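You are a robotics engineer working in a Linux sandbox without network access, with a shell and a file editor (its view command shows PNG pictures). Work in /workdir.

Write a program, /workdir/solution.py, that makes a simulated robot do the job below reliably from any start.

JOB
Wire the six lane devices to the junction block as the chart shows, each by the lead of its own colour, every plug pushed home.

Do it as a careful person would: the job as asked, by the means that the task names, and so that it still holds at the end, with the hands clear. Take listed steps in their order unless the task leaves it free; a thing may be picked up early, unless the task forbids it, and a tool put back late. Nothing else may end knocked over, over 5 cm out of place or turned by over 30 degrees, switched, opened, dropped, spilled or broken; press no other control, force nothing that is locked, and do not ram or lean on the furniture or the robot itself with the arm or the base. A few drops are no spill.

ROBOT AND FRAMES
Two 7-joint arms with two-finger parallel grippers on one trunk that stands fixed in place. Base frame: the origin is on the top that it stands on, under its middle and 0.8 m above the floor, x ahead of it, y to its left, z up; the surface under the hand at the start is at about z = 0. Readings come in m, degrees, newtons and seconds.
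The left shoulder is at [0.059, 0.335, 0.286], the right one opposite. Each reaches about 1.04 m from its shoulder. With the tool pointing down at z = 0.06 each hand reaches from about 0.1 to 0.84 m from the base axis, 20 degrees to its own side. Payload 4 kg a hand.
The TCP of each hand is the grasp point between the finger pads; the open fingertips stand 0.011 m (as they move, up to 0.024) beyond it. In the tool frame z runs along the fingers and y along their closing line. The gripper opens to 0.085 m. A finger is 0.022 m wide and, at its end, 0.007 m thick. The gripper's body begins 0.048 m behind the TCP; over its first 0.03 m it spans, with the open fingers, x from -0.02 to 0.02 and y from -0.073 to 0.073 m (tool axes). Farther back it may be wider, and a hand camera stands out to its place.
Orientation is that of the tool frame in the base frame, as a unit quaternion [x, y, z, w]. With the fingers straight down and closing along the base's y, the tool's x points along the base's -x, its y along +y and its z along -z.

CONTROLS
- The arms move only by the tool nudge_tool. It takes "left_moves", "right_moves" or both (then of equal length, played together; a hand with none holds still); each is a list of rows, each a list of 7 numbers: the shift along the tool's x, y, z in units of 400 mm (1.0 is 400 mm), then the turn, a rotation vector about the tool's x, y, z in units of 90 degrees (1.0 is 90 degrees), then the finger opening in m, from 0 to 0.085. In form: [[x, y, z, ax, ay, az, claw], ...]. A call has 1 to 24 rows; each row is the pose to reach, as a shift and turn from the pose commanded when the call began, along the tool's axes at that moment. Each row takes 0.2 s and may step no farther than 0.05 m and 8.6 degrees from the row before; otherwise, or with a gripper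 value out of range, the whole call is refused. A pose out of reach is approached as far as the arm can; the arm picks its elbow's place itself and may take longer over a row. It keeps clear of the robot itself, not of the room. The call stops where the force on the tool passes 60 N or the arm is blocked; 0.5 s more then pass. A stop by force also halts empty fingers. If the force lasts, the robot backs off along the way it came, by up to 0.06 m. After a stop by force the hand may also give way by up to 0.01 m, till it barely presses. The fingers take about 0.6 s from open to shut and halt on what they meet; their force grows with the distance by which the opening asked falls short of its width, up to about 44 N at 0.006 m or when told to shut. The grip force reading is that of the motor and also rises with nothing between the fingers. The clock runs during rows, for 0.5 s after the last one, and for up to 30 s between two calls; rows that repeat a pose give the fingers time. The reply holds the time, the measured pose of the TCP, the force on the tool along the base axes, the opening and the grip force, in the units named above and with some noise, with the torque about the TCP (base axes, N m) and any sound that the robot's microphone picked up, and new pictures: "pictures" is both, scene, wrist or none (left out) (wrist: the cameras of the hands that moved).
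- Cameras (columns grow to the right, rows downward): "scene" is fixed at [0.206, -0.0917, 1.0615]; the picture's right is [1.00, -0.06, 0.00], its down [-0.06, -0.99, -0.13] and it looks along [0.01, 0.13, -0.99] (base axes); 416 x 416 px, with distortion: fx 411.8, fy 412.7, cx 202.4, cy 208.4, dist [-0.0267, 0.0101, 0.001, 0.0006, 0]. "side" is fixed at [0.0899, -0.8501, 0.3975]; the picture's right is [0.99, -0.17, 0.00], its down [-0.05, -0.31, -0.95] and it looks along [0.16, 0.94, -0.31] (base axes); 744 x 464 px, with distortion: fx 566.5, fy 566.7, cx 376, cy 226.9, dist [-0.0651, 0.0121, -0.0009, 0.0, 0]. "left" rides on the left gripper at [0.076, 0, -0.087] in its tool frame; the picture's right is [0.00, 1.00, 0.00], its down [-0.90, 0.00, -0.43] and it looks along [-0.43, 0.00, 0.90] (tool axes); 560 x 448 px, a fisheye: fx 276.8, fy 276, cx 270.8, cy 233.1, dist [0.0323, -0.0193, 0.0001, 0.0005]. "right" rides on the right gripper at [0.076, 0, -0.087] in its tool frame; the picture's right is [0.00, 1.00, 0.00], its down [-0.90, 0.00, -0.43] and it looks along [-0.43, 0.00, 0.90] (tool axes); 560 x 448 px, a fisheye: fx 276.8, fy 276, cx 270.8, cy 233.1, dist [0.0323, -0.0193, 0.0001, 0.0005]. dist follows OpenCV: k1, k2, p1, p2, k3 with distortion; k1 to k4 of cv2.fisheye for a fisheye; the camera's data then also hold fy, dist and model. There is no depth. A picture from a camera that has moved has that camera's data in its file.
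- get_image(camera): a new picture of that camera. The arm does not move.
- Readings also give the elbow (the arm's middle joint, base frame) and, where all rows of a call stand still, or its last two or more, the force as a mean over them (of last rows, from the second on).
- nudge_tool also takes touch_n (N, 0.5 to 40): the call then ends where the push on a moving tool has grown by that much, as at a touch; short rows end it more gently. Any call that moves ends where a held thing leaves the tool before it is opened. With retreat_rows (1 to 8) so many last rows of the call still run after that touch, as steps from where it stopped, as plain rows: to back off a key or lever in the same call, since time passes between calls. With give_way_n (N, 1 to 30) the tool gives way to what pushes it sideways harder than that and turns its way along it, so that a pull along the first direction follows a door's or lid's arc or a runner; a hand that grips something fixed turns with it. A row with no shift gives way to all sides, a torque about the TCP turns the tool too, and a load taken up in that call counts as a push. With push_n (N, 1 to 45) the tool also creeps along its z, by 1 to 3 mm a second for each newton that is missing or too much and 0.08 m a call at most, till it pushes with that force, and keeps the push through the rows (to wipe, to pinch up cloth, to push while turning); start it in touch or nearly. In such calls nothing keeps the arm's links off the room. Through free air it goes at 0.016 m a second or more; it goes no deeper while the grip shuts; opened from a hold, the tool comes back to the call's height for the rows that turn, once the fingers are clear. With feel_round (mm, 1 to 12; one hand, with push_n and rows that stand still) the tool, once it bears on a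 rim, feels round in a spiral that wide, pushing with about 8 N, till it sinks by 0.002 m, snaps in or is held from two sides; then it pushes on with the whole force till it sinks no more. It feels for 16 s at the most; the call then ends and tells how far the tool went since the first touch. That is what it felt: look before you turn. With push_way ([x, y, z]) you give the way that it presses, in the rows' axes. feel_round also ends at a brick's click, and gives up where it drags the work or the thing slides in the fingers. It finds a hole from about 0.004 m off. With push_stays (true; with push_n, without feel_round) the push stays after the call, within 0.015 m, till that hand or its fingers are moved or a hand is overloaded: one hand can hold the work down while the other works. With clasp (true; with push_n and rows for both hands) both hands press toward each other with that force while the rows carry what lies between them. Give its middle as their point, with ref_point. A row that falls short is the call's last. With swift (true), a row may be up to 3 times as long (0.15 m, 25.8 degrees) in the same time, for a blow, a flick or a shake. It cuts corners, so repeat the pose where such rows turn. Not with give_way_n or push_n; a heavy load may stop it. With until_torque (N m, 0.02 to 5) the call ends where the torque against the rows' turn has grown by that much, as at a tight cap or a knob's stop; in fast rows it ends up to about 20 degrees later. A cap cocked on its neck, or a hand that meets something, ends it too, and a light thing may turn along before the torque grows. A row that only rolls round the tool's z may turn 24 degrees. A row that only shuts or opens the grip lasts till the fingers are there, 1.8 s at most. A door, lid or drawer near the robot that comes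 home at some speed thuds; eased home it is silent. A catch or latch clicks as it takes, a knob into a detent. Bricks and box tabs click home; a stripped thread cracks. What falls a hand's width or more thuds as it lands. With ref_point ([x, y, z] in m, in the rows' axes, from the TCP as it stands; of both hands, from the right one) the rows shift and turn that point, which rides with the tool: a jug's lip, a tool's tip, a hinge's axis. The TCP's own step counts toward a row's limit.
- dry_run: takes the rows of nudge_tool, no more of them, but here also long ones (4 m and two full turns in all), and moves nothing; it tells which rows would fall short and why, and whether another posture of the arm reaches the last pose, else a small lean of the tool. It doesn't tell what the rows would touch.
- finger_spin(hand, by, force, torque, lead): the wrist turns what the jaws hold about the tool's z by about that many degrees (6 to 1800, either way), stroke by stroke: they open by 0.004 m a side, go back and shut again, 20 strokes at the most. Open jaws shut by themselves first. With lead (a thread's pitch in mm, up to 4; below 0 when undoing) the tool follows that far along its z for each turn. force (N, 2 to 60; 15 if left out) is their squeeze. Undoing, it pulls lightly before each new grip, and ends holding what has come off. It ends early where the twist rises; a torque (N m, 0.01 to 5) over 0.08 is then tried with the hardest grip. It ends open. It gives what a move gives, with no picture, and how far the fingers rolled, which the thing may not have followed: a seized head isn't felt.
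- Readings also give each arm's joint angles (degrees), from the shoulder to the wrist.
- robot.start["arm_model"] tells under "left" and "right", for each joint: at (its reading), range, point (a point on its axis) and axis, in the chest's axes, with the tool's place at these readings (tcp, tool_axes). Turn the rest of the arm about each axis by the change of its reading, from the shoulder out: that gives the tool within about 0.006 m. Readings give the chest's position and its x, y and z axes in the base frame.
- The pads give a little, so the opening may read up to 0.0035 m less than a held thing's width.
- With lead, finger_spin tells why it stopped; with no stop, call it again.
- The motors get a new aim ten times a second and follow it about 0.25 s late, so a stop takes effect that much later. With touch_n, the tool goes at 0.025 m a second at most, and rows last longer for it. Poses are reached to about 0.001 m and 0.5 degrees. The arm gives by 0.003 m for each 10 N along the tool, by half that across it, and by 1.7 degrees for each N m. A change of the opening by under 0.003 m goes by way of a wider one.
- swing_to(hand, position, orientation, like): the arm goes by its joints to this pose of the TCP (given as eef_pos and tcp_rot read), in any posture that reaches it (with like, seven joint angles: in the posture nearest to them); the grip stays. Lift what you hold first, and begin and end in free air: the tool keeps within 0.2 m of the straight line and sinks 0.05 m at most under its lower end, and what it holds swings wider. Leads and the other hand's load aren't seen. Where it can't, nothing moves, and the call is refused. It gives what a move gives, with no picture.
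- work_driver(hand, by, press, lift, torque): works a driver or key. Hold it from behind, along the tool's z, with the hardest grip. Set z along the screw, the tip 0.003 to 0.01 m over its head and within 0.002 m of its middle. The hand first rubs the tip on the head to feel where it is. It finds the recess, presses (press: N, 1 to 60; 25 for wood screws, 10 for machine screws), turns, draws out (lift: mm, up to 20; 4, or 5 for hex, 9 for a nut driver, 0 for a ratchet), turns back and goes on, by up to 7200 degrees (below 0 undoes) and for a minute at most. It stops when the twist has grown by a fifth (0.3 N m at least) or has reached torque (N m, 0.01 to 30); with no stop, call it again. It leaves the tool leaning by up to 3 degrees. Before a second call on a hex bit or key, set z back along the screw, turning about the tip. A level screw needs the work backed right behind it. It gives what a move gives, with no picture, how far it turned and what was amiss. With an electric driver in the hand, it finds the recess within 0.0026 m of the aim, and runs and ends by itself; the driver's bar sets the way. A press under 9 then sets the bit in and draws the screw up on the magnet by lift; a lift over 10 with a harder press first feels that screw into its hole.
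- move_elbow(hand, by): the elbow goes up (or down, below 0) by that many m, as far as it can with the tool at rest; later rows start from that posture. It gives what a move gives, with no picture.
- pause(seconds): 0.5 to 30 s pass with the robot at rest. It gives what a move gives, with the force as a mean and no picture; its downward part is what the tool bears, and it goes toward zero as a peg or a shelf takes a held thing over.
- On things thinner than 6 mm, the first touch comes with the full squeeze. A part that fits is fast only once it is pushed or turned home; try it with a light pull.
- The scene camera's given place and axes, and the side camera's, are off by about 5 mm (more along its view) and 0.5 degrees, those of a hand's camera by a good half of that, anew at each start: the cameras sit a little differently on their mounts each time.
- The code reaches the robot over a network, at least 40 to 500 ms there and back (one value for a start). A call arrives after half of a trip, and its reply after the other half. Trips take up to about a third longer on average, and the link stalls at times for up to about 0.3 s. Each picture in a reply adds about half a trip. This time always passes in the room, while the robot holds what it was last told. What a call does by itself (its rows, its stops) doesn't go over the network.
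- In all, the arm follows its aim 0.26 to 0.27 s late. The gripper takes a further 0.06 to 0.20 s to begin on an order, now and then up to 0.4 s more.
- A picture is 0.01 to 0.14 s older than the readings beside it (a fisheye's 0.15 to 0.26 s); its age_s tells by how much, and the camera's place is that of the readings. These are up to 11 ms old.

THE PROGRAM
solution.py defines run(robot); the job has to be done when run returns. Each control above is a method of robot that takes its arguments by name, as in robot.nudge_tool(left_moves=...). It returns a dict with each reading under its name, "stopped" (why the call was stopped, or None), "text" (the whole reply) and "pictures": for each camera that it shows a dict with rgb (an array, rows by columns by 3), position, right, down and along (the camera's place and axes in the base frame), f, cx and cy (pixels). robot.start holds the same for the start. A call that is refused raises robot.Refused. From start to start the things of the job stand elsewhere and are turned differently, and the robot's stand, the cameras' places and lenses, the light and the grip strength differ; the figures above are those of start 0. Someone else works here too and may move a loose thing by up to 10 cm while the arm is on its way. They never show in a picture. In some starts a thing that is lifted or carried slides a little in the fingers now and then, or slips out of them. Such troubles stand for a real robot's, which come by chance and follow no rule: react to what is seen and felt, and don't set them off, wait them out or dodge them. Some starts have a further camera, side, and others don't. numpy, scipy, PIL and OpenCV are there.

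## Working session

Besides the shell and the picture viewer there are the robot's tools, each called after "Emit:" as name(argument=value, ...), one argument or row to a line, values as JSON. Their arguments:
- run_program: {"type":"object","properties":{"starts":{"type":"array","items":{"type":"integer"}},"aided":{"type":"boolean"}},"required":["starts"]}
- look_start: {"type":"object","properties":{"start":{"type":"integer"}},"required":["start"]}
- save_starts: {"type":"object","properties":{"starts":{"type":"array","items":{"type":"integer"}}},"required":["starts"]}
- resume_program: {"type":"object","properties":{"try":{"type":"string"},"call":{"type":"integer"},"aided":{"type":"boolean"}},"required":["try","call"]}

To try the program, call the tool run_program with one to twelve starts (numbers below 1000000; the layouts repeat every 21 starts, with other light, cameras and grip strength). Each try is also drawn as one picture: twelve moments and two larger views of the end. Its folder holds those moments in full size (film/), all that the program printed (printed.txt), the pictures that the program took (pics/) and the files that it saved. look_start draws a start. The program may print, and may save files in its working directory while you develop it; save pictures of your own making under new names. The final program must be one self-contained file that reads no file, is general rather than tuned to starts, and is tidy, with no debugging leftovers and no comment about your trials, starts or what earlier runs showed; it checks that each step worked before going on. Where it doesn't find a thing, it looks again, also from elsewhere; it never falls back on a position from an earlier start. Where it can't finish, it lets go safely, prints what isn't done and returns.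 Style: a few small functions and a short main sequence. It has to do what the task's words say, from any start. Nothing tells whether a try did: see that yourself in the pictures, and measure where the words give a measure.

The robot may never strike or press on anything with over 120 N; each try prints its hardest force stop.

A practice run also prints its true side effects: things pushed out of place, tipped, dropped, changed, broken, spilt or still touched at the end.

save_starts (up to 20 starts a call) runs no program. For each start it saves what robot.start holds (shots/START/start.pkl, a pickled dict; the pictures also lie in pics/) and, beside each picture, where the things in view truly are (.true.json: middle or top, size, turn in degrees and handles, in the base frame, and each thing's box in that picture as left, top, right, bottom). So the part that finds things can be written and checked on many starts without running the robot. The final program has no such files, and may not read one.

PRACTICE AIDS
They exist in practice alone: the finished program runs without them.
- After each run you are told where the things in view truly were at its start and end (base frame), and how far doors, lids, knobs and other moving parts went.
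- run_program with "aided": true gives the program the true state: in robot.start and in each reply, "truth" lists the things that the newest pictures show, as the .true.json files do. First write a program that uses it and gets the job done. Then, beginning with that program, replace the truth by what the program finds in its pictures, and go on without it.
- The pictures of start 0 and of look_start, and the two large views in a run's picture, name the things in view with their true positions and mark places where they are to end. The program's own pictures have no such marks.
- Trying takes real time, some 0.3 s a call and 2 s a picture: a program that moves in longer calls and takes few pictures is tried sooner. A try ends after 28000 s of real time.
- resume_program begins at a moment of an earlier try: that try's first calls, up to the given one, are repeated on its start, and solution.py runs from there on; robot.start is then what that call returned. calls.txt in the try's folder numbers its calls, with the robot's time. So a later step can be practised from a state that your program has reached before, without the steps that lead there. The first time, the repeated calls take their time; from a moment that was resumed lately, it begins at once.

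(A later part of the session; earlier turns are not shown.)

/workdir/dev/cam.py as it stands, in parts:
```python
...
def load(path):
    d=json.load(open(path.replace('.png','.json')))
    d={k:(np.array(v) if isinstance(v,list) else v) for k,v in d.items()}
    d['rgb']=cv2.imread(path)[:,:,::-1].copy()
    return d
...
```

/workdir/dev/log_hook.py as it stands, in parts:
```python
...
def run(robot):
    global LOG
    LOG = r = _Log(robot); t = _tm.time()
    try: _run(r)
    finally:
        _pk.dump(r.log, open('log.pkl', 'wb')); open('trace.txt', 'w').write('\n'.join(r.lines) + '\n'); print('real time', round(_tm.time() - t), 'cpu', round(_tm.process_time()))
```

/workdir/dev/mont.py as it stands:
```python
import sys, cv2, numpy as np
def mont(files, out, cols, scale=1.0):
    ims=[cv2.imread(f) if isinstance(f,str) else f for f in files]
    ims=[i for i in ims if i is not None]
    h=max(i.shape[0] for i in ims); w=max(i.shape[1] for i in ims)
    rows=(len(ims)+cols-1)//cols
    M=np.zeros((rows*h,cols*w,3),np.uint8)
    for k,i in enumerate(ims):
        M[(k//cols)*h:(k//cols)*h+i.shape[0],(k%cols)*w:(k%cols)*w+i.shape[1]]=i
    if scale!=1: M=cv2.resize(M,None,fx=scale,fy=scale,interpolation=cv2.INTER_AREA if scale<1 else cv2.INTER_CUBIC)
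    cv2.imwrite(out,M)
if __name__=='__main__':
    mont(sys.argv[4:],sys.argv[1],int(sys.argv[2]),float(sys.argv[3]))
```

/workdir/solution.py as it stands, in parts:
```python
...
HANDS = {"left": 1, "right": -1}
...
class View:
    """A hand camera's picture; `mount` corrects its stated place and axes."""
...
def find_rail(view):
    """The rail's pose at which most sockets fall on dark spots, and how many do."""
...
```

View /workdir/runs/008_start25/film.png

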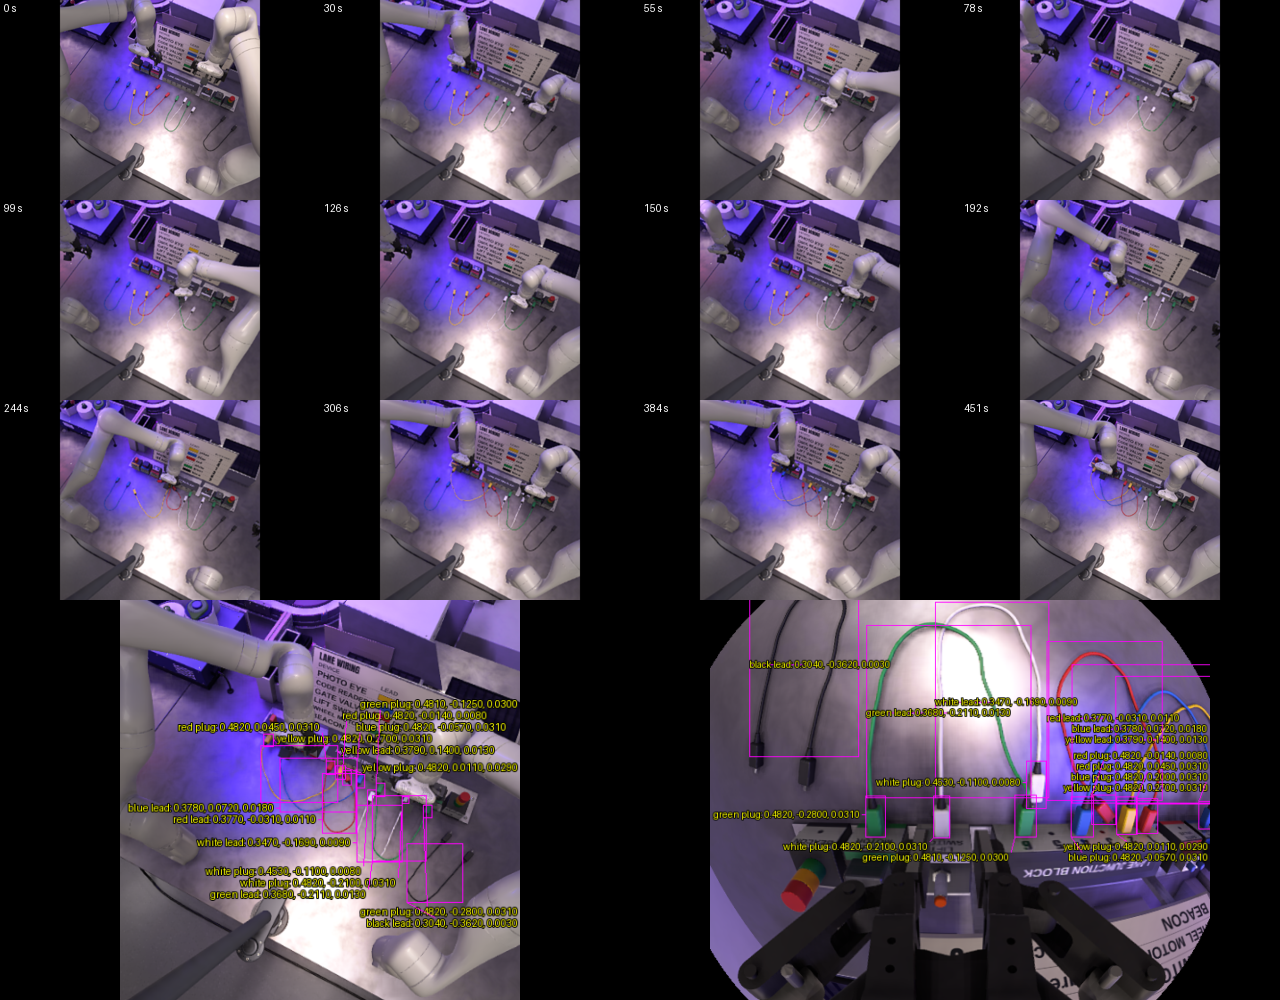

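```bash
cd /workdir; cut -c1-200 runs/008_start21/trace.txt | grep -v -E "costs|\] pull True|\] grip.*lean=0, flip=0|\] hover \[\(" | sed -e 's/stopped in row.*it sank.*measured one/sank/' -e 's/; the commanded pose.*//' | awk '/plugs/{p=$0;next} />>>/{print p} {print}'; python3 - <<'E'
import pickle,numpy as np
for s in (25,21):
  log=pickle.load(open(f'runs/008_start{s}/log.pkl','rb'))
  for i,(n,k,o) in enumerate(log):
    if 'blocked' in (o.get('stopped') or ''):
        h='left' if 'left' in o['stopped'] else 'right'
        if s==21 or i<85: print(s,i,h,o[h+'_joint angles'],o[h+'_elbow'],o[h+'_eef_pos'])
E
```

```text
[7 24s] survey [ 0.3996 -0.04   -0.1962] {'left': array([ 0.0026, -0.0032,  0.0037,  0.0028,  0.0027,  0.0029]), 'right': array([ 0.0013,  0.0019,  0.0002, -0.0008,  0.0045,  0.0055])} 26
[11 38s] {'yellow': [0, 4], 'blue': [1, 6], 'red': [2, 3], 'white': [5, 9], 'green': [8, 10], 'black': [7, 11]}
[12 42s] plugs red(313,7,-29)80 yel(272,190,-11)80 red(351,77,-28)80 yel(256,112,-11)79 gre(297,-129,15)78 whi(276,-193,-13)78 bla(343,-249,-3)77 gre(276,-52,14)76 blu(325,242,-24)75 blu(356,315,-24)7
[12 42s] >>> black 11
[14 51s] STOP stopped in row 12 (left hand): the arm was blocked (forearm on something outside)
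[14 51s] MISS
[15 52s] STOP stopped in row 2 (left hand): the arm was blocked
[16 59s] plugs yel(271,189,-12)81 yel(255,111,-12)78 bla(344,-247,-1)78 red(314,7,-27)77 whi(277,-192,-6)76 blu(325,241,-24)75 red(352,77,-30)75 bla(350,-327,3)75 gre(275,-53,13)75 gre(295,-131,9)74 b
[16 59s] >>> yellow 0
[19 68s] entry 0.036000000000000004 [0.7 0.9 1.5 2.  3.2 4.  3.8 3.  1.4 0.4 0.8]
[24 78s] pick True [-0.0002  0.0005 -0.0006] 0.0162 None
[28 87s] push [-0.017   0.3101  0.0522] [-1.4  0.7 -0.4] snap sank [0.0073, 0.00
[34 96s] plugs red(313,7,-29)81 red(351,77,-28)80 whi(276,-194,-12)79 gre(296,-129,16)78 gre(275,-52,14)76 bla(343,-249,-3)75 yel(258,111,-17)75 blu(325,242,-24)74 whi(252,-285,-5)73 blu(356,315,-24)7
[34 96s] >>> red 2
[37 105s] entry -0.038 [ 3.5  4.8  6.2  9.1 10.4 11.2  9.6  8.2  9.4 11.6 13. ]
[42 115s] pick True [ 0.0005  0.0001 -0.0011] 0.0162 None
[46 124s] push [-0.0164  0.1701  0.0518] [ 0.  -0.6  0.9] snap sank [0.0075, -0.
[52 133s] plugs red(313,7,-29)81 whi(275,-194,-13)78 gre(296,-129,15)78 gre(275,-52,14)76 bla(343,-248,-3)75 yel(259,109,127)74 blu(325,242,-24)74 blu(356,315,-25)73 whi(252,-284,-3)71 bla(349,-329,3)
[52 133s] >>> red 3
[55 142s] entry 0.022 [11.  12.1 11.8 14.1 14.2 10.7  7.7  4.5  2.7  5.6  9.6]
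[59 149s] pick True [-0.0016 -0.0006 -0.0003] 0.0159 None
[63 158s] push [-0.0179  0.085   0.0525] [-1.  -0.3 -0.3] snap sank [0.0069, -0.
[69 167s] plugs whi(276,-193,-12)78 gre(297,-129,16)78 gre(276,-52,12)76 bla(343,-249,-3)75 yel(259,109,127)75 blu(325,242,-24)74 blu(356,315,-25)73 whi(252,-284,-4)72 bla(349,-329,3)70
[69 167s] >>> blue 6
[72 176s] entry 0.016 [16.4 16.8 14.8 12.9 11.5 10.6  9.6  6.6  3.1  2.1  3.6]
[76 184s] pick True [ 0.0012 -0.     -0.0001] 0.0159 None
[80 194s] push [-0.0155 -0.0172  0.0527] [-1.5 -0.3 -0.8] snap sank [0.0072, -0.
[86 203s] plugs whi(276,-193,-13)79 gre(297,-129,14)78 gre(276,-51,14)77 blu(338,261,61)75 yel(259,108,122)75 bla(343,-249,-4)75 whi(252,-284,-3)71 bla(350,-329,3)70
[86 203s] >>> green 8
[89 211s] entry 0.016 [16.5 15.5 13.1 12.4 11.3  8.6  6.2  4.5  4.8  5.5  6.5]
[94 220s] pick True [ 0.0022 -0.0004  0.0011] 0.0162 None
[98 229s] push [-0.0148 -0.0847  0.0542] [-1.1  0.1  0.5] snap sank [0.0071, 0.
[104 239s] plugs gre(300,-132,26)78 whi(275,-194,-13)78 bla(343,-249,-3)77 blu(338,260,60)75 yel(261,107,-48)74 whi(252,-285,-5)72 bla(349,-329,3)71
[104 239s] >>> white 5
[106 248s] STOP stopped in row 12 (left hand): the arm was blocked (forearm on something outside)
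[106 248s] MISS
[107 252s] plugs whi(276,-194,-12)79 gre(299,-131,26)78 bla(343,-248,-3)76 blu(337,260,61)75 yel(261,107,-45)73 whi(252,-284,-5)73 bla(349,-329,3)70
[107 252s] >>> blue 1
[110 261s] entry -0.028 [ 2.2  0.4  0.6  1.9  4.9  9.7 13.6 15.7 15.6 11.6  9.3]
[115 270s] pick True [ 0.0006 -0.0004 -0.0008] 0.0157 None
[119 280s] push [-0.0162  0.2403  0.0525] [-1.5 -0.1  1.1] snap sank [0.0074, 0.
[125 289s] plugs whi(276,-194,-12)78 gre(300,-132,26)78 bla(343,-249,-3)76 yel(267,104,-61)73 whi(252,-285,-7)71 bla(349,-329,3)70
[125 289s] >>> yellow 4
[128 298s] entry 0.034 [19.1 22.8 23.2 23.6 24.9 23.6 20.7 15.4 10.2  7.1  9.6]
[132 306s] pick True [-0.0005  0.002   0.0012] 0.0162 None
[136 316s] push [-0.0192  0.0513  0.0546] [-2.1  0.6  0.4] snap sank [0.0069, 0.
[142 326s] plugs whi(276,-194,-13)79 gre(300,-131,26)78 bla(343,-248,-3)76 whi(252,-284,-6)72 bla(349,-328,3)72
[142 326s] >>> white 9
[143 326s] grip Grip(hand='right', lean=-12, flip=0)
[145 335s] entry 0.0 [ 1.6  2.7  2.9  2.4  1.4  0.2  2.1  5.1  6.7  8.5 10.1]
[148 341s] pick True [0.0017 0.0003 0.0001] 0.0164 None
[148 341s] lay down [ 0.3116 -0.2017  0.0312]
[151 346s] STOP stopped in row 2 (right hand): the force on the tool changed by as much as was asked
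[153 350s] MISS
[154 353s] plugs whi(312,-214,8)82 whi(277,-193,-20)79 gre(300,-132,26)78 bla(343,-249,-3)76 bla(349,-329,2)70
[154 353s] >>> green 10
[157 364s] entry 0.028 [10.2 12.4 15.3 17.8 18.3 16.  13.  11.3  6.7  6.5  9.7]
[161 372s] pick True [-0.0023  0.001   0.    ] 0.0161 None
[166 382s] push [-0.0206 -0.2398  0.0534] [-1.7  0.1 -0.2] snap sank [0.0071, 0
[172 392s] plugs whi(312,-212,4)81 whi(277,-192,-29)77 bla(345,-249,-3)75 bla(351,-330,3)70
[172 392s] >>> black 7
[175 402s] entry -0.04 [13.6 18.8 20.9 20.2 19.2 17.6 15.2 12.8  9.7  9.  11.7]
[179 411s] pick True [-0.0001  0.0002 -0.    ] 0.0164 None
[181 414s] HEARD pop
[183 431s] push [-0.0335 -0.0432  0.0562] [-8.2  0.7 -1.4] None None [0.004, 0.0079, 0.0036]
[189 442s] plugs whi(277,-193,-18)80 whi(312,-213,-1)80 bla(353,-327,-37)71
[189 442s] >>> white 9
[192 452s] entry -0.04 [ 4.1 10.5 17.2 20.4 18.1 12.2 10.5 13.6 17.  22.8 20.4]
[195 458s] STOP stopped in row 2 (right hand): the force on the tool changed by as much as was asked
[195 458s] pick False [-0.0387 -0.0068  0.0098] 0.0241 stopped in row 2 (right hand): the force on the tool changed by as much as was asked
[197 460s] MISS
[198 464s] plugs whi(311,-214,8)83 bla(353,-327,-36)71 whi(234,-156,169)42
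[198 464s] >>> white 5
[203 477s] DRY right hand would fall short: row 1, 2 (row 1: the arm would meet the other arm; short by 0.023 m and 1.0 degrees; no clear posture reaches the last pose from here; it does with the tool
[204 477s] DRY left hand would fall short: row 1, 2 (row 1: joint 7 at its end (1 is at the shoulder); short by 0.006 m and 14.0 degrees; another posture of the arm reaches the last pose)
[205 477s] DRY right hand would fall short: row 2 (row 2: the arm would meet the other arm; short by 0.029 m and 0.0 degrees; no clear posture reaches the last pose from here; it does with the tool tu
[206 477s] DRY left hand would fall short: row 1, 2 (row 1: joint 6, 7 at its end (1 is at the shoulder); short by 0.01 m and 18.0 degrees; another posture of the arm reaches the last pose)
[207 477s] DRY left hand would fall short: row 1, 2 (row 1: the arm would meet the robot's body; short by 0.009 m and 30.0 degrees; another posture of the arm reaches the last pose)
[208 477s] grip Grip(hand='right', lean=-24, flip=0)
[211 487s] entry 0.0 [ 0.   0.   0.   0.   0.   0.   0.   2.1  6.3 12.8 19.3]
[214 492s] STOP stopped in row 2 (right hand): the force on the tool changed by as much as was asked
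[214 492s] pick False [-0.0004 -0.001   0.0102] 0.0241 stopped in row 2 (right hand): the force on the tool changed by as much as was asked
[216 495s] MISS
[217 498s] plugs whi(277,-193,-19)79 bla(366,-337,64)49 whi(275,-215,99)46
[217 498s] >>> white 9
[218 498s] grip Grip(hand='right', lean=-12, flip=0)
[223 514s] hover []
[223 514s] MISS
[225 527s] plugs whi(277,-194,-20)78 whi(296,-238,-2)77 bla(61,22,72)45
[225 527s] >>> white 9
[228 536s] entry 0.028 [15.7 18.2 20.  19.8 17.1 11.7  8.6  4.   1.7  2.1  4.7]
[233 545s] pick True [ 0.0001 -0.0019  0.0029] 0.016 None
[238 555s] push [-0.0167 -0.1704  0.056 ] [-0.9 -0.4 -0.9] snap sank [0.0075, -
[244 565s] plugs whi(301,-179,-25)77 bla(363,-343,-104)45
[244 565s] >>> white 5
[247 574s] entry 0.034 [18.5 20.6 20.9 20.5 21.1 19.1 14.2 10.4  5.4  2.   1.8]
[252 584s] pick True [ 0.0005 -0.0017  0.0014] 0.0161 None
[256 594s] push [-0.015   0.0168  0.0551] [-1.6 -0.8  0.3] snap sank [0.0074, 0
[262 603s] plugs bla(364,-336,68)56
[262 603s] >>> black 11
[266 613s] DRY right hand would fall short: row 1, 2 (row 1: joint 6, 7 at its end (1 is at the shoulder); short by 0.001 m and 22.0 degrees; another posture of the arm reaches the last pose)
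[267 613s] DRY right hand would fall short: row 1, 2 (row 1: joint 6, 7 at its end (1 is at the shoulder); short by 0.006 m and 13.0 degrees; another posture of the arm reaches the last pose)
[268 613s] DRY right hand would fall short: row 1, 2 (row 1: joint 6, 7 at its end (1 is at the shoulder); short by 0.013 m and 28.0 degrees; another posture of the arm reaches the last pose)
[269 613s] DRY right hand would fall short: row 2 (row 2: joint 6, 7 at its end (1 is at the shoulder); short by 0.01 m and 0.0 degrees; another posture of the arm reaches the last pose)
[270 613s] DRY right hand would fall short: row 1, 2 (row 1: joint 6, 7 at its end (1 is at the shoulder); short by 0.029 m and 34.0 degrees; another posture of the arm reaches the last pose)
[271 613s] grip Grip(hand='right', lean=0, flip=180)
[277 625s] MISS
[278 630s] END 11 7
25 30 left [-78.5, 15.7, -72.8, 113.7, 17.5, 63.7, 160.4] [0.0723, 0.4378, 0.693] [0.3455, 0.4265, 0.2402]
25 31 left [-82.5, 16.1, -72.9, 113.3, 17.2, 64.1, 163.4] [0.0643, 0.4407, 0.692] [0.3393, 0.4444, 0.2408]
25 32 left [-75.1, 16.0, -72.3, 114.0, 17.2, 64.8, 157.9] [0.0781, 0.4372, 0.6943] [0.3421, 0.41, 0.2377]
25 50 left [-80.0, 22.9, -82.6, 113.2, 24.8, 67.1, 150.4] [0.0777, 0.4893, 0.6767] [0.3499, 0.4176, 0.2407]
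25 51 left [-74.9, 23.6, -80.5, 112.7, 25.2, 67.8, 148.4] [0.0926, 0.4905, 0.6729] [0.3538, 0.4055, 0.2369]
25 69 left [-80.1, 23.4, -83.0, 113.4, 25.1, 66.9, 150.0] [0.0757, 0.4923, 0.6736] [0.3499, 0.4172, 0.2392]
25 78 left [-78.7, 23.8, -83.0, 113.2, 26.0, 67.4, 148.8] [0.08, 0.4934, 0.6726] [0.3515, 0.4152, 0.2386]
25 79 left [-73.0, 24.9, -80.4, 112.1, 26.4, 68.8, 146.7] [0.1009, 0.4976, 0.6709] [0.3574, 0.4032, 0.2359]
25 81 left [-71.9, 24.7, -80.5, 112.6, 26.7, 68.3, 145.7] [0.1034, 0.4976, 0.6734] [0.358, 0.3974, 0.2343]
25 82 left [-72.0, 28.7, -85.0, 112.6, 30.5, 70.5, 140.2] [0.111, 0.5192, 0.6587] [0.359, 0.3942, 0.2338]
21 14 left [-93.7, 23.4, -86.5, 111.7, 25.7, 68.7, 158.4] [0.0379, 0.4926, 0.6745] [0.3324, 0.476, 0.2537]
21 15 left [-93.3, 23.4, -86.7, 111.9, 25.5, 68.6, 158.1] [0.0405, 0.4901, 0.6775] [0.3331, 0.4712, 0.2533]
21 106 left [-90.1, 24.2, -84.6, 113.0, 27.1, 67.4, 155.5] [0.049, 0.5, 0.6715] [0.3355, 0.4695, 0.2421]
```

View /workdir/runs/008_start21/film.png

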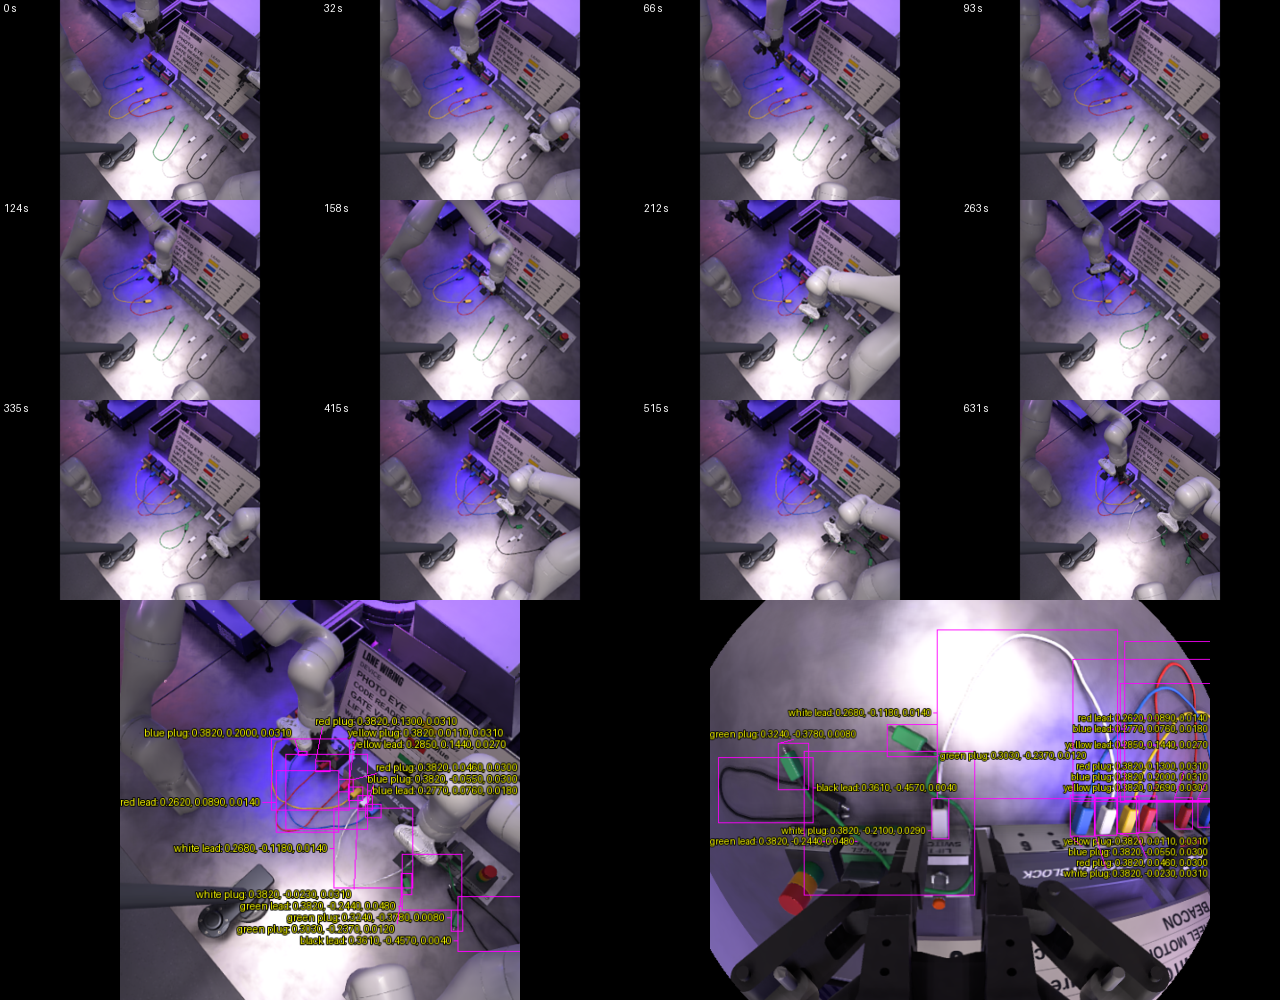

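```bash
cd /workdir; cat > dev/pics.py <<'E'
import sys,pickle,cv2,numpy as np
sys.path.insert(0,'/workdir/dev')
from mont import mont
def load(run):
    log=pickle.load(open(f'/workdir/runs/{run}/log.pkl','rb'))
    for n,k,o in log[1:]:
        for h,p in o.get('pictures',{}).items():
            if p['rgb'].ndim<3: p['rgb']=cv2.imdecode(p['rgb'],1)
    return log
if __name__=='__main__':
    # usage: cols scale run:idx[l|r] ...
    ims=[]; cache={}
    for a in sys.argv[3:]:
        if ':' in a: run,a=a.split(':')
        if run not in cache: cache={run:load(run)}
        log=cache[run]; want=a[-1] if a[-1] in 'lr' else ''; i=int(a.rstrip('lr'))
        for h,p in log[i][2]['pictures'].items():
            if h.startswith(want):
                im=p['rgb'][:330,:,::-1].copy(); cv2.putText(im,f'{run[-7:]} {i} {h}',(3,322),0,0.55,(0,255,255),1); ims.append(im)
    mont(ims,'/tmp/m1.png',int(sys.argv[1]),float(sys.argv[2]))
E
python3 dev/pics.py 3 1 008_start25:98l 101 118l 008_start21:172r 175 189r; python3 dev/mont.py /tmp/m2.png 2 1 start0/pics/000_side.png shots/4/pics/000_side.png
```

```text
(no output)
```

View /tmp/m1.png

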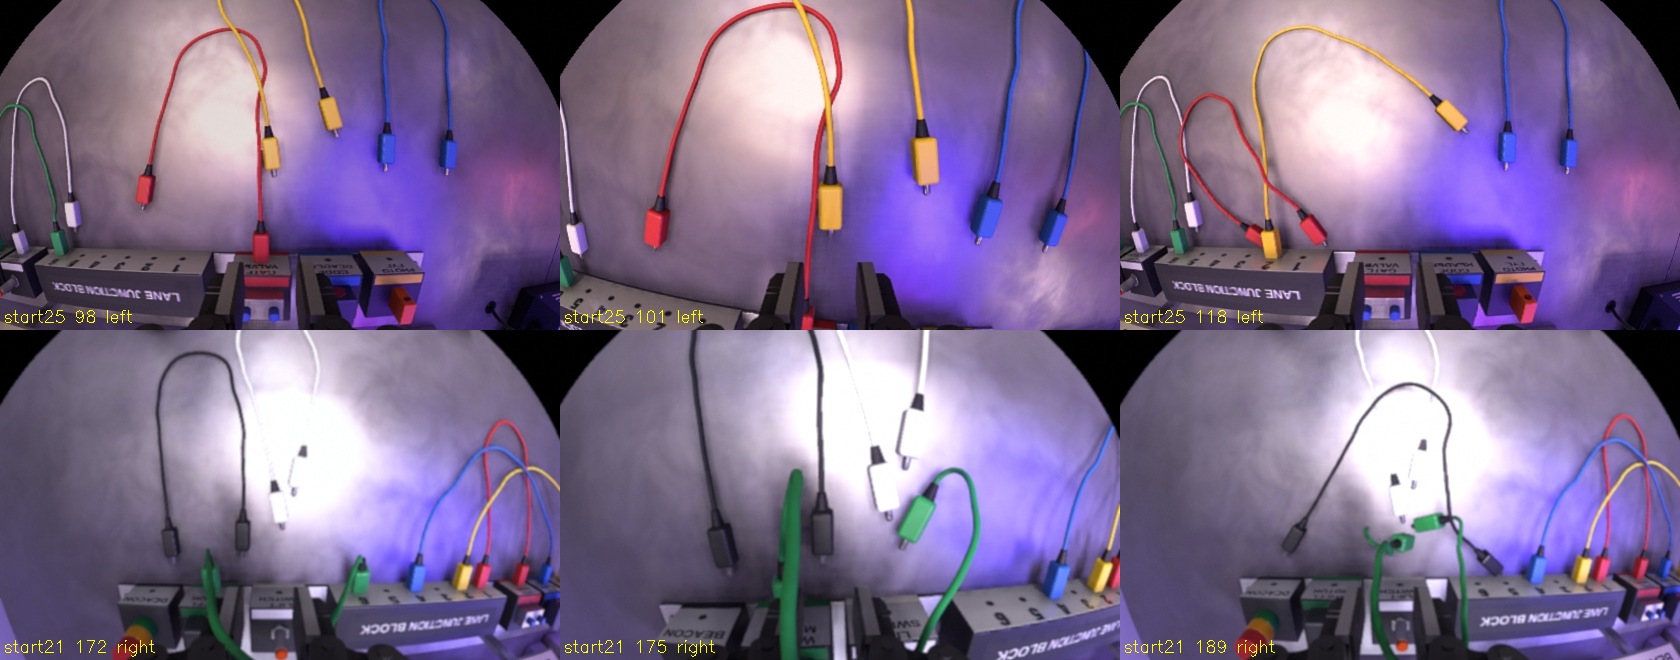

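View /tmp/m2.png

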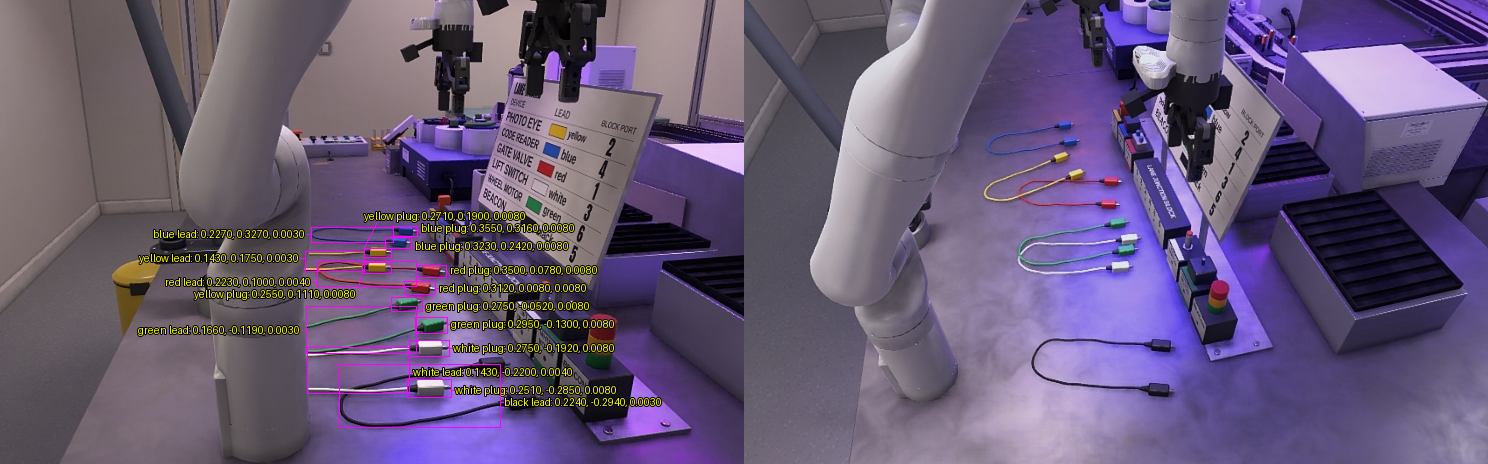

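```bash
cd /workdir; python3 dev/pics.py 3 1 008_start21:89 104r 154r 157 52l 128; python3 - <<'E'
import sys; sys.path.insert(0,'dev')
from pics import *
log=load('008_start21')
for i in range(157,173):
    n,k,o=log[i]; print(i,n,o.get('t'),o.get('right_eef_pos'),o.get('right_ft_force'),o.get('right_gripper_width'),len(k.get('right_moves',[])))
E
```

```text
157 get_image None None None None 0
158 nudge_tool 366.5 [0.3213, -0.1205, 0.0648] [0.5, 0.2, -0.3] 0.0239 3
159 nudge_tool 368.6 [0.3212, -0.119, 0.03] [-0.6, 0.0, -0.8] 0.0239 2
160 nudge_tool 370.5 [0.2949, -0.1311, 0.0302] [0.4, -0.4, 0.2] 0.0239 1
161 nudge_tool 372.1 [0.2949, -0.1312, 0.03] [0.0, 0.7, -0.1] 0.0161 2
162 nudge_tool 373.5 [0.2942, -0.133, 0.0842] [0.7, -0.7, -1.2] 0.0161 3
163 nudge_tool 375.5 [0.3507, -0.2786, 0.0838] [0.0, 1.0, -1.0] 0.0161 6
164 nudge_tool 377.1 [0.3593, -0.2787, 0.0511] [-0.3, 0.0, -0.2] 0.0161 4
165 nudge_tool 378.3 [0.3629, -0.2795, 0.0524] [0.4, 0.2, -0.7] 0.0161 2
166 nudge_tool 382.4 [0.379, -0.2798, 0.0534] [-1.7, 0.1, -0.2] 0.0161 5
167 nudge_tool 383.8 [0.3788, -0.2798, 0.0532] [7.2, 0.3, -5.5] 0.0161 3
168 nudge_tool 385.0 [0.3791, -0.2798, 0.0536] [-4.0, 1.0, -1.5] 0.0161 2
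169 nudge_tool 386.0 [0.379, -0.2797, 0.0535] [-2.2, -1.8, -1.0] 0.0161 1
170 nudge_tool 387.4 [0.3795, -0.2793, 0.0538] [-0.1, 1.1, 0.3] 0.0242 2
171 nudge_tool 388.8 [0.3744, -0.2793, 0.1002] [0.0, 1.5, -0.6] 0.0242 3
172 nudge_tool 392.1 [0.3384, -0.2218, 0.198] [0.6, 0.2, -5.4] 0.0236 13
```

View /tmp/m1.png

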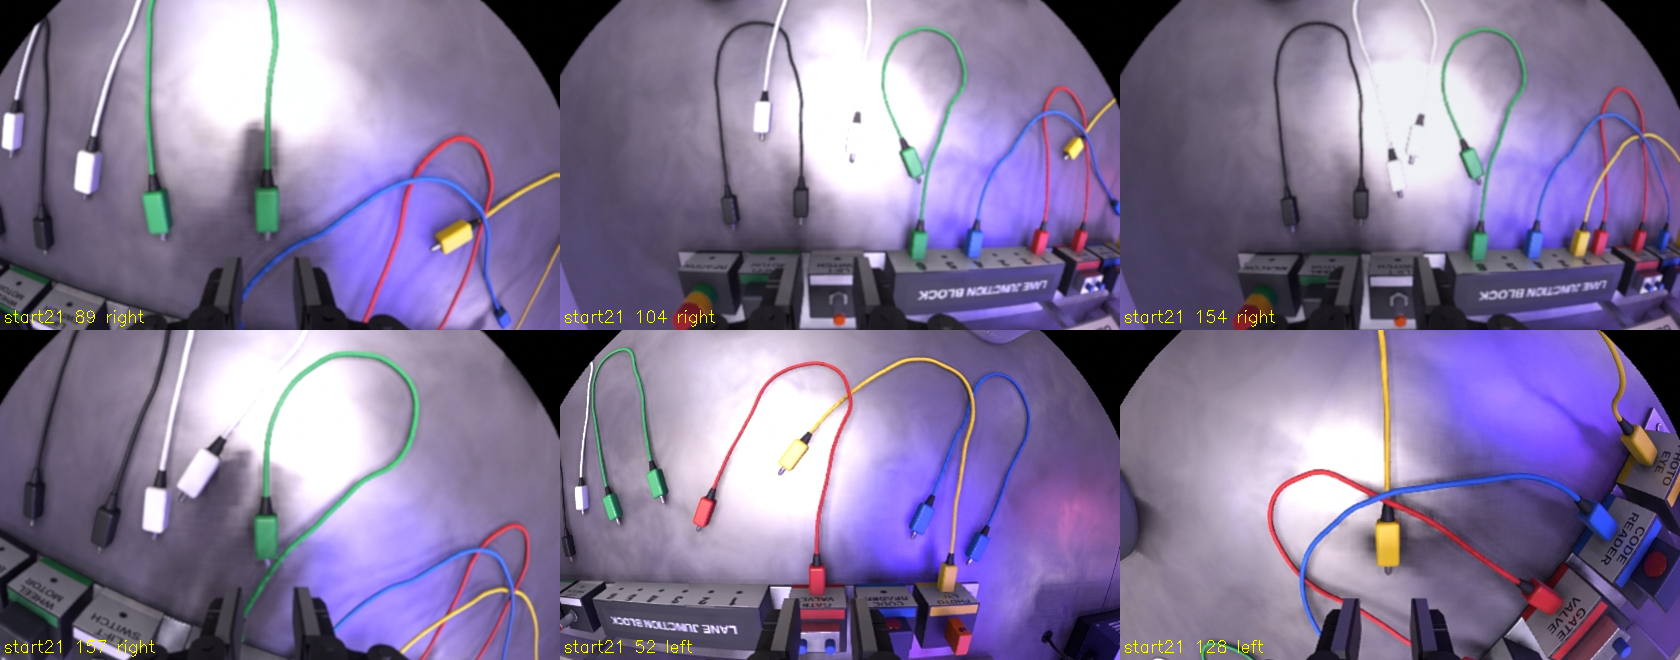

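```bash
cd /workdir; ls shots/*/pics/000_side.png | wc -l; python3 - <<'E'
import glob,json,sys,cv2,numpy as np
sys.path.insert(0,'dev')
from mont import mont
ims=[]
for f in sorted(glob.glob('shots/*/pics/000_side.json')):
    j=json.load(open(f)); 
    p=np.array(j['position']); ax=np.array([j['right'],j['down'],j['along']])
    q=ax@(np.array([0.15,0.5,0.72])-p); uv=q[:2]/q[2]*j['f']+[j['cx'],j['cy']]
    print(f,np.round(p,2),np.round(j['along'],2),uv.round())
    im=cv2.imread(f.replace('.json','.png')); cv2.circle(im,tuple(uv.astype(int)),8,(0,255,0),2)
    if uv[1]>-150: ims.append(im)
for f in sorted(glob.glob('shots/*/pics/000_scene.json'))[:21]:
    j=json.load(open(f)); print(f,np.round(j['position'],2),np.round(j['along'],2))
print(len(ims))
if ims: mont(ims[:4],'/tmp/m1.png',2,1)
E
```

```text
21
shots/0/pics/000_side.json [ 0.09 -0.85  0.4 ] [ 0.16  0.94 -0.31] [ 293. -121.]
shots/1/pics/000_side.json [ 0.05 -0.76  0.68] [ 0.22  0.75 -0.62] [ 247. -163.]
shots/10/pics/000_side.json [ 0.1  -0.81  0.68] [ 0.22  0.71 -0.67] [ 167. -298.]
shots/11/pics/000_side.json [0.82 0.06 0.89] [-0.54 -0.09 -0.83] [1021. -250.]
shots/12/pics/000_side.json [-0.28  0.67  1.49] [ 0.35 -0.48 -0.8 ] [199. 330.]
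shots/13/pics/000_side.json [ 0.33 -0.78  0.74] [-0.01  0.71 -0.71] [ 300. -194.]
shots/14/pics/000_side.json [0.15 0.58 0.68] [ 0.29 -0.68 -0.67] [  941. -1243.]
shots/15/pics/000_side.json [-0.25  0.7   1.05] [ 0.44 -0.51 -0.74] [175. 132.]
shots/16/pics/000_side.json [-0.34  0.66  0.96] [ 0.53 -0.52 -0.67] [106.  72.]
shots/17/pics/000_side.json [ 0.18 -0.76  0.71] [ 0.2   0.75 -0.63] [ 187. -181.]
shots/18/pics/000_side.json [0.33 0.6  0.78] [-0.05 -0.63 -0.78] [1160.    3.]
shots/19/pics/000_side.json [ 0.12 -0.72  0.63] [ 0.12  0.81 -0.58] [ 292. -206.]
shots/2/pics/000_side.json [-0.15  0.36  0.87] [ 0.46 -0.4  -0.8 ] [-304.  187.]
shots/20/pics/000_side.json [0.28 0.72 0.65] [ 0.05 -0.77 -0.64] [ 997. -606.]
shots/3/pics/000_side.json [ 0.28 -0.69  0.79] [ 0.05  0.68 -0.74] [ 265. -189.]
shots/4/pics/000_side.json [ 0.26 -0.79  0.71] [ 0.17  0.71 -0.69] [ 151. -248.]
shots/5/pics/000_side.json [-0.12  0.41  0.81] [ 0.45 -0.55 -0.7 ] [-772.  162.]
shots/6/pics/000_side.json [-0.25  0.43  0.7 ] [ 0.62 -0.52 -0.59] [-542. -271.]
shots/7/pics/000_side.json [0.77 0.08 0.91] [-0.55 -0.02 -0.84] [ 907. -259.]
shots/8/pics/000_side.json [0.43 0.54 0.68] [-0.21 -0.7  -0.68] [2809. -839.]
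shots/9/pics/000_side.json [0.22 0.61 0.79] [ 0.14 -0.63 -0.76] [760.  92.]
shots/0/pics/000_scene.json [ 0.21 -0.09  1.06] [ 0.01  0.13 -0.99]
shots/1/pics/000_scene.json [0.09 0.08 1.08] [ 0.19 -0.02 -0.98]
shots/10/pics/000_scene.json [ 0.09 -0.14  1.03] [ 0.27  0.08 -0.96]
shots/11/pics/000_scene.json [ 0.16 -0.07  1.05] [ 0.18  0.05 -0.98]
shots/12/pics/000_scene.json [ 0.02 -0.06  1.03] [ 0.23 -0.04 -0.97]
shots/13/pics/000_scene.json [ 0.09 -0.01  1.06] [ 0.2  -0.03 -0.98]
shots/14/pics/000_scene.json [ 0.16 -0.24  1.01] [ 0.14  0.23 -0.96]
shots/15/pics/000_scene.json [0.02 0.09 1.38] [ 0.25 -0.04 -0.97]
shots/16/pics/000_scene.json [ 0.13 -0.04  1.05] [ 0.21  0.04 -0.98]
shots/17/pics/000_scene.json [0.09 0.02 1.06] [ 0.22  0.   -0.98]
shots/18/pics/000_scene.json [-0.03 -0.08  1.04] [ 0.32  0.06 -0.95]
shots/19/pics/000_scene.json [-0.09 -0.17  0.96] [ 0.38  0.24 -0.9 ]
shots/2/pics/000_scene.json [ 0.06 -0.25  1.02] [ 0.19  0.28 -0.94]
shots/20/pics/000_scene.json [-0.13 -0.09  1.39] [ 0.32  0.05 -0.95]
shots/3/pics/000_scene.json [0.05 0.11 1.07] [ 0.2  -0.06 -0.98]
shots/4/pics/000_scene.json [ 0.13 -0.04  1.07] [ 0.2   0.06 -0.98]
shots/5/pics/000_scene.json [ 0.05 -0.26  1.01] [ 0.24  0.27 -0.93]
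shots/6/pics/000_scene.json [-0.22 -0.05  1.31] [ 0.41  0.02 -0.91]
shots/7/pics/000_scene.json [-0.1   0.17  1.36] [ 0.31 -0.09 -0.95]
shots/8/pics/000_scene.json [-0.02  0.02  1.02] [ 0.23 -0.09 -0.97]
shots/9/pics/000_scene.json [-0.02 -0.21  1.01] [ 0.33  0.21 -0.92]
8
```

```bash
cd /workdir; python3 dev/mont.py /tmp/m1.png 2 1 shots/12/pics/000_side.png shots/15/pics/000_side.png shots/16/pics/000_side.png runs/008_start25/film/03_*.png
```

```text
(no output)
```

View /tmp/m1.png

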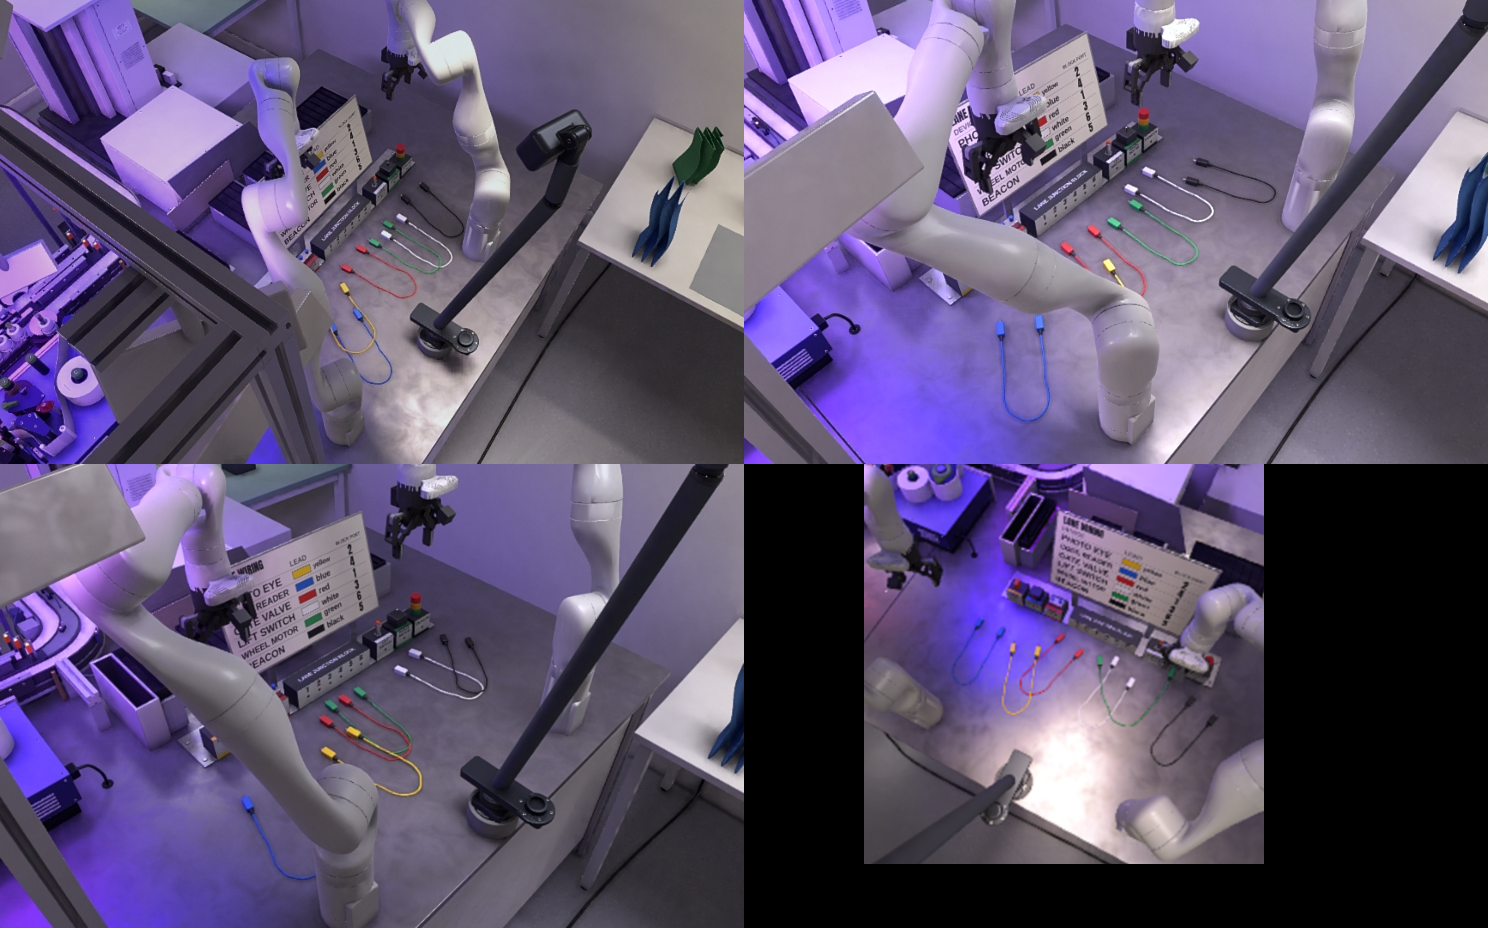

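```bash
cd /workdir; python3 - <<'E'
import sys,json,pickle,numpy as np,cv2
sys.path.insert(0,'.')
from solution import *
R={}
for s in range(21):
    st=pickle.load(open(f'shots/{s}/start.pkl','rb'))
    v,r=max((find_rail(View(st['pictures'][h])) for h in HANDS),key=lambda f:f[0]); R[s]=r; print(s,round(v,1),r.round(3),st['left_elbow'],st['left_joint angles'],st['left_eef_pos'],st['right_eef_pos'])
pickle.dump(R,open('dev/rails.pkl','wb'))
def ray(s,uv):
    j=json.load(open(f'shots/{s}/pics/000_side.json'))
    K=np.array([[j['f'],0,j['cx']],[0,j['fy'],j['cy']],[0,0,1]]); q=cv2.undistortPoints(np.array([[uv]],float),K,np.array(j['dist']))[0,0]
    d=np.r_[q,1]@np.array([j['right'],j['down'],j['along']]); return np.array(j['position'])-[R[s][0],R[s][1],0],d/np.linalg.norm(d)
for obs in ([(15,(133,90)),(16,(118,0)),(12,(310,288))],[(15,(178,168)),(16,(143,73)),(12,(332,325))]):
    A=0;b=0;rs=[ray(*o) for o in obs]
    for p,d in rs: M=np.eye(3)-np.outer(d,d); A=A+M; b=b+M@p
    x=np.linalg.solve(A,b); print(x,[np.linalg.norm(np.cross(x-p,d)).round(3) for p,d in rs])
E
```

```text
0 4.0 [ 0.57  -0.207  0.   ] [0.1492, 0.3459, 0.6988] [-6.0, 13.0, -31.6, 97.5, 7.1, 71.5, 152.8] [0.4123, 0.2033, 0.2883] [0.413, -0.202, 0.3499]
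1 5.0 [0.445 0.006 0.   ] [0.2224, 0.4742, 0.6459] [-38.8, 31.6, -71.4, 93.4, 30.6, 77.4, 143.1] [0.464, 0.2828, 0.2728] [0.3683, -0.0775, 0.3694]
2 2.2 [0.567 0.048 3.   ] [0.1494, 0.331, 0.6969] [2.3, 12.9, -24.7, 90.0, 5.5, 78.3, 152.4] [0.4217, 0.1834, 0.3238] [0.477, -0.261, 0.3516]
3 3.4 [0.565 0.031 0.   ] [0.2166, 0.3759, 0.6726] [-13.6, 23.6, -59.9, 80.2, 20.3, 87.5, 135.0] [0.4348, 0.1499, 0.3526] [0.4112, -0.2061, 0.3341]
4 11.1 [ 0.5   -0.048  0.   ] [0.194, 0.3467, 0.6804] [-4.8, 19.6, -40.1, 92.4, 13.1, 72.7, 142.5] [0.431, 0.1601, 0.282] [0.4986, -0.2162, 0.2727]
5 2.8 [ 0.573 -0.03  -3.   ] [0.1791, 0.3175, 0.6891] [8.4, 16.9, -23.9, 85.5, 6.9, 79.0, 147.4] [0.4362, 0.146, 0.3205] [0.4045, -0.2188, 0.3527]
6 4.4 [ 0.46  -0.037  0.   ] [0.2046, 0.3505, 0.6791] [-4.9, 20.4, -42.7, 88.5, 14.1, 76.6, 140.7] [0.4345, 0.1505, 0.3011] [0.4256, -0.1745, 0.3512]
7 4.2 [0.445 0.008 0.   ] [0.2099, 0.4358, 0.6646] [-32.2, 27.0, -81.2, 86.8, 26.7, 88.9, 131.5] [0.4149, 0.1982, 0.3507] [0.426, -0.1731, 0.3286]
8 5.5 [ 0.4   -0.092  0.   ] [0.2242, 0.2517, 0.6655] [27.8, 26.3, -15.2, 63.0, 6.7, 91.4, 138.7] [0.4585, 0.0364, 0.363] [0.3816, -0.2564, 0.3469]
9 4.5 [ 0.45  -0.037  0.   ] [0.1568, 0.3327, 0.6945] [3.1, 13.7, -25.4, 87.2, 5.9, 80.5, 151.1] [0.4253, 0.1748, 0.3346] [0.4267, -0.1713, 0.3228]
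10 6.7 [ 0.5   -0.087  0.   ] [0.2284, 0.2918, 0.6687] [15.1, 24.8, -26.4, 81.3, 11.1, 76.4, 138.0] [0.4524, 0.0808, 0.287] [0.4868, -0.2421, 0.3288]
11 9.7 [ 0.5   -0.037  0.   ] [0.1202, 0.3175, 0.7007] [17.9, 8.7, -21.1, 87.6, 3.1, 84.3, 140.9] [0.3586, 0.1138, 0.3618] [0.4915, -0.2323, 0.2952]
12 1.9 [ 0.565 -0.097 -6.   ] [0.2547, 0.2326, 0.6483] [28.2, 31.4, -24.1, 54.1, 12.4, 96.6, 132.4] [0.4597, -0.0025, 0.3741] [0.4482, -0.4598, 0.3373]
13 7.6 [ 0.445 -0.095  0.   ] [0.2113, 0.2823, 0.6743] [19.7, 22.5, -19.7, 73.0, 7.4, 85.8, 141.4] [0.4526, 0.081, 0.3436] [0.3785, -0.2611, 0.34]
14 6.1 [ 0.5   -0.041  0.   ] [0.1232, 0.3142, 0.7008] [20.8, 9.3, -19.0, 84.6, 3.0, 86.6, 140.3] [0.3611, 0.1061, 0.3736] [0.5223, -0.2735, 0.2693]
15 11.7 [0.5   0.006 0.   ] [0.2342, 0.5257, 0.6149] [129.4, -39.3, 66.9, 94.1, 36.4, 101.1, 119.8] [0.3816, 0.2564, 0.3699] [0.3602, -0.1079, 0.3525]
16 10.5 [ 0.5   -0.039  0.   ] [0.269, 0.4579, 0.624] [-29.1, 36.8, -72.8, 86.0, 35.3, 83.0, 135.3] [0.4901, 0.2353, 0.2823] [0.4141, -0.2004, 0.3524]
17 6.1 [ 0.445 -0.089  0.   ] [0.1677, 0.3428, 0.6908] [-2.8, 15.6, -36.5, 79.3, 9.2, 88.0, 147.0] [0.4292, 0.1649, 0.3727] [0.4189, -0.1894, 0.3296]
18 5.3 [ 0.45  -0.092  0.   ] [0.1935, 0.323, 0.6836] [6.2, 18.6, -29.9, 80.5, 9.2, 83.4, 144.1] [0.4402, 0.1334, 0.3409] [0.4137, -0.2003, 0.3447]
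19 6.2 [0.4   0.012 0.   ] [0.1314, 0.3494, 0.6982] [-12.3, 10.7, -37.5, 90.6, 6.6, 80.9, 154.2] [0.4083, 0.2115, 0.3417] [0.3525, -0.1314, 0.3739]
20 2.0 [ 0.571 -0.072 -3.   ] [0.2123, 0.298, 0.6745] [13.7, 22.0, -24.4, 82.4, 9.1, 77.5, 141.5] [0.4485, 0.1023, 0.3008] [0.4806, -0.2538, 0.2965]
[-0.5533  0.5705  0.8811] [np.float64(0.04), np.float64(0.036), np.float64(0.055)]
[-0.5957  0.5839  0.864 ] [np.float64(0.04), np.float64(0.036), np.float64(0.053)]
```

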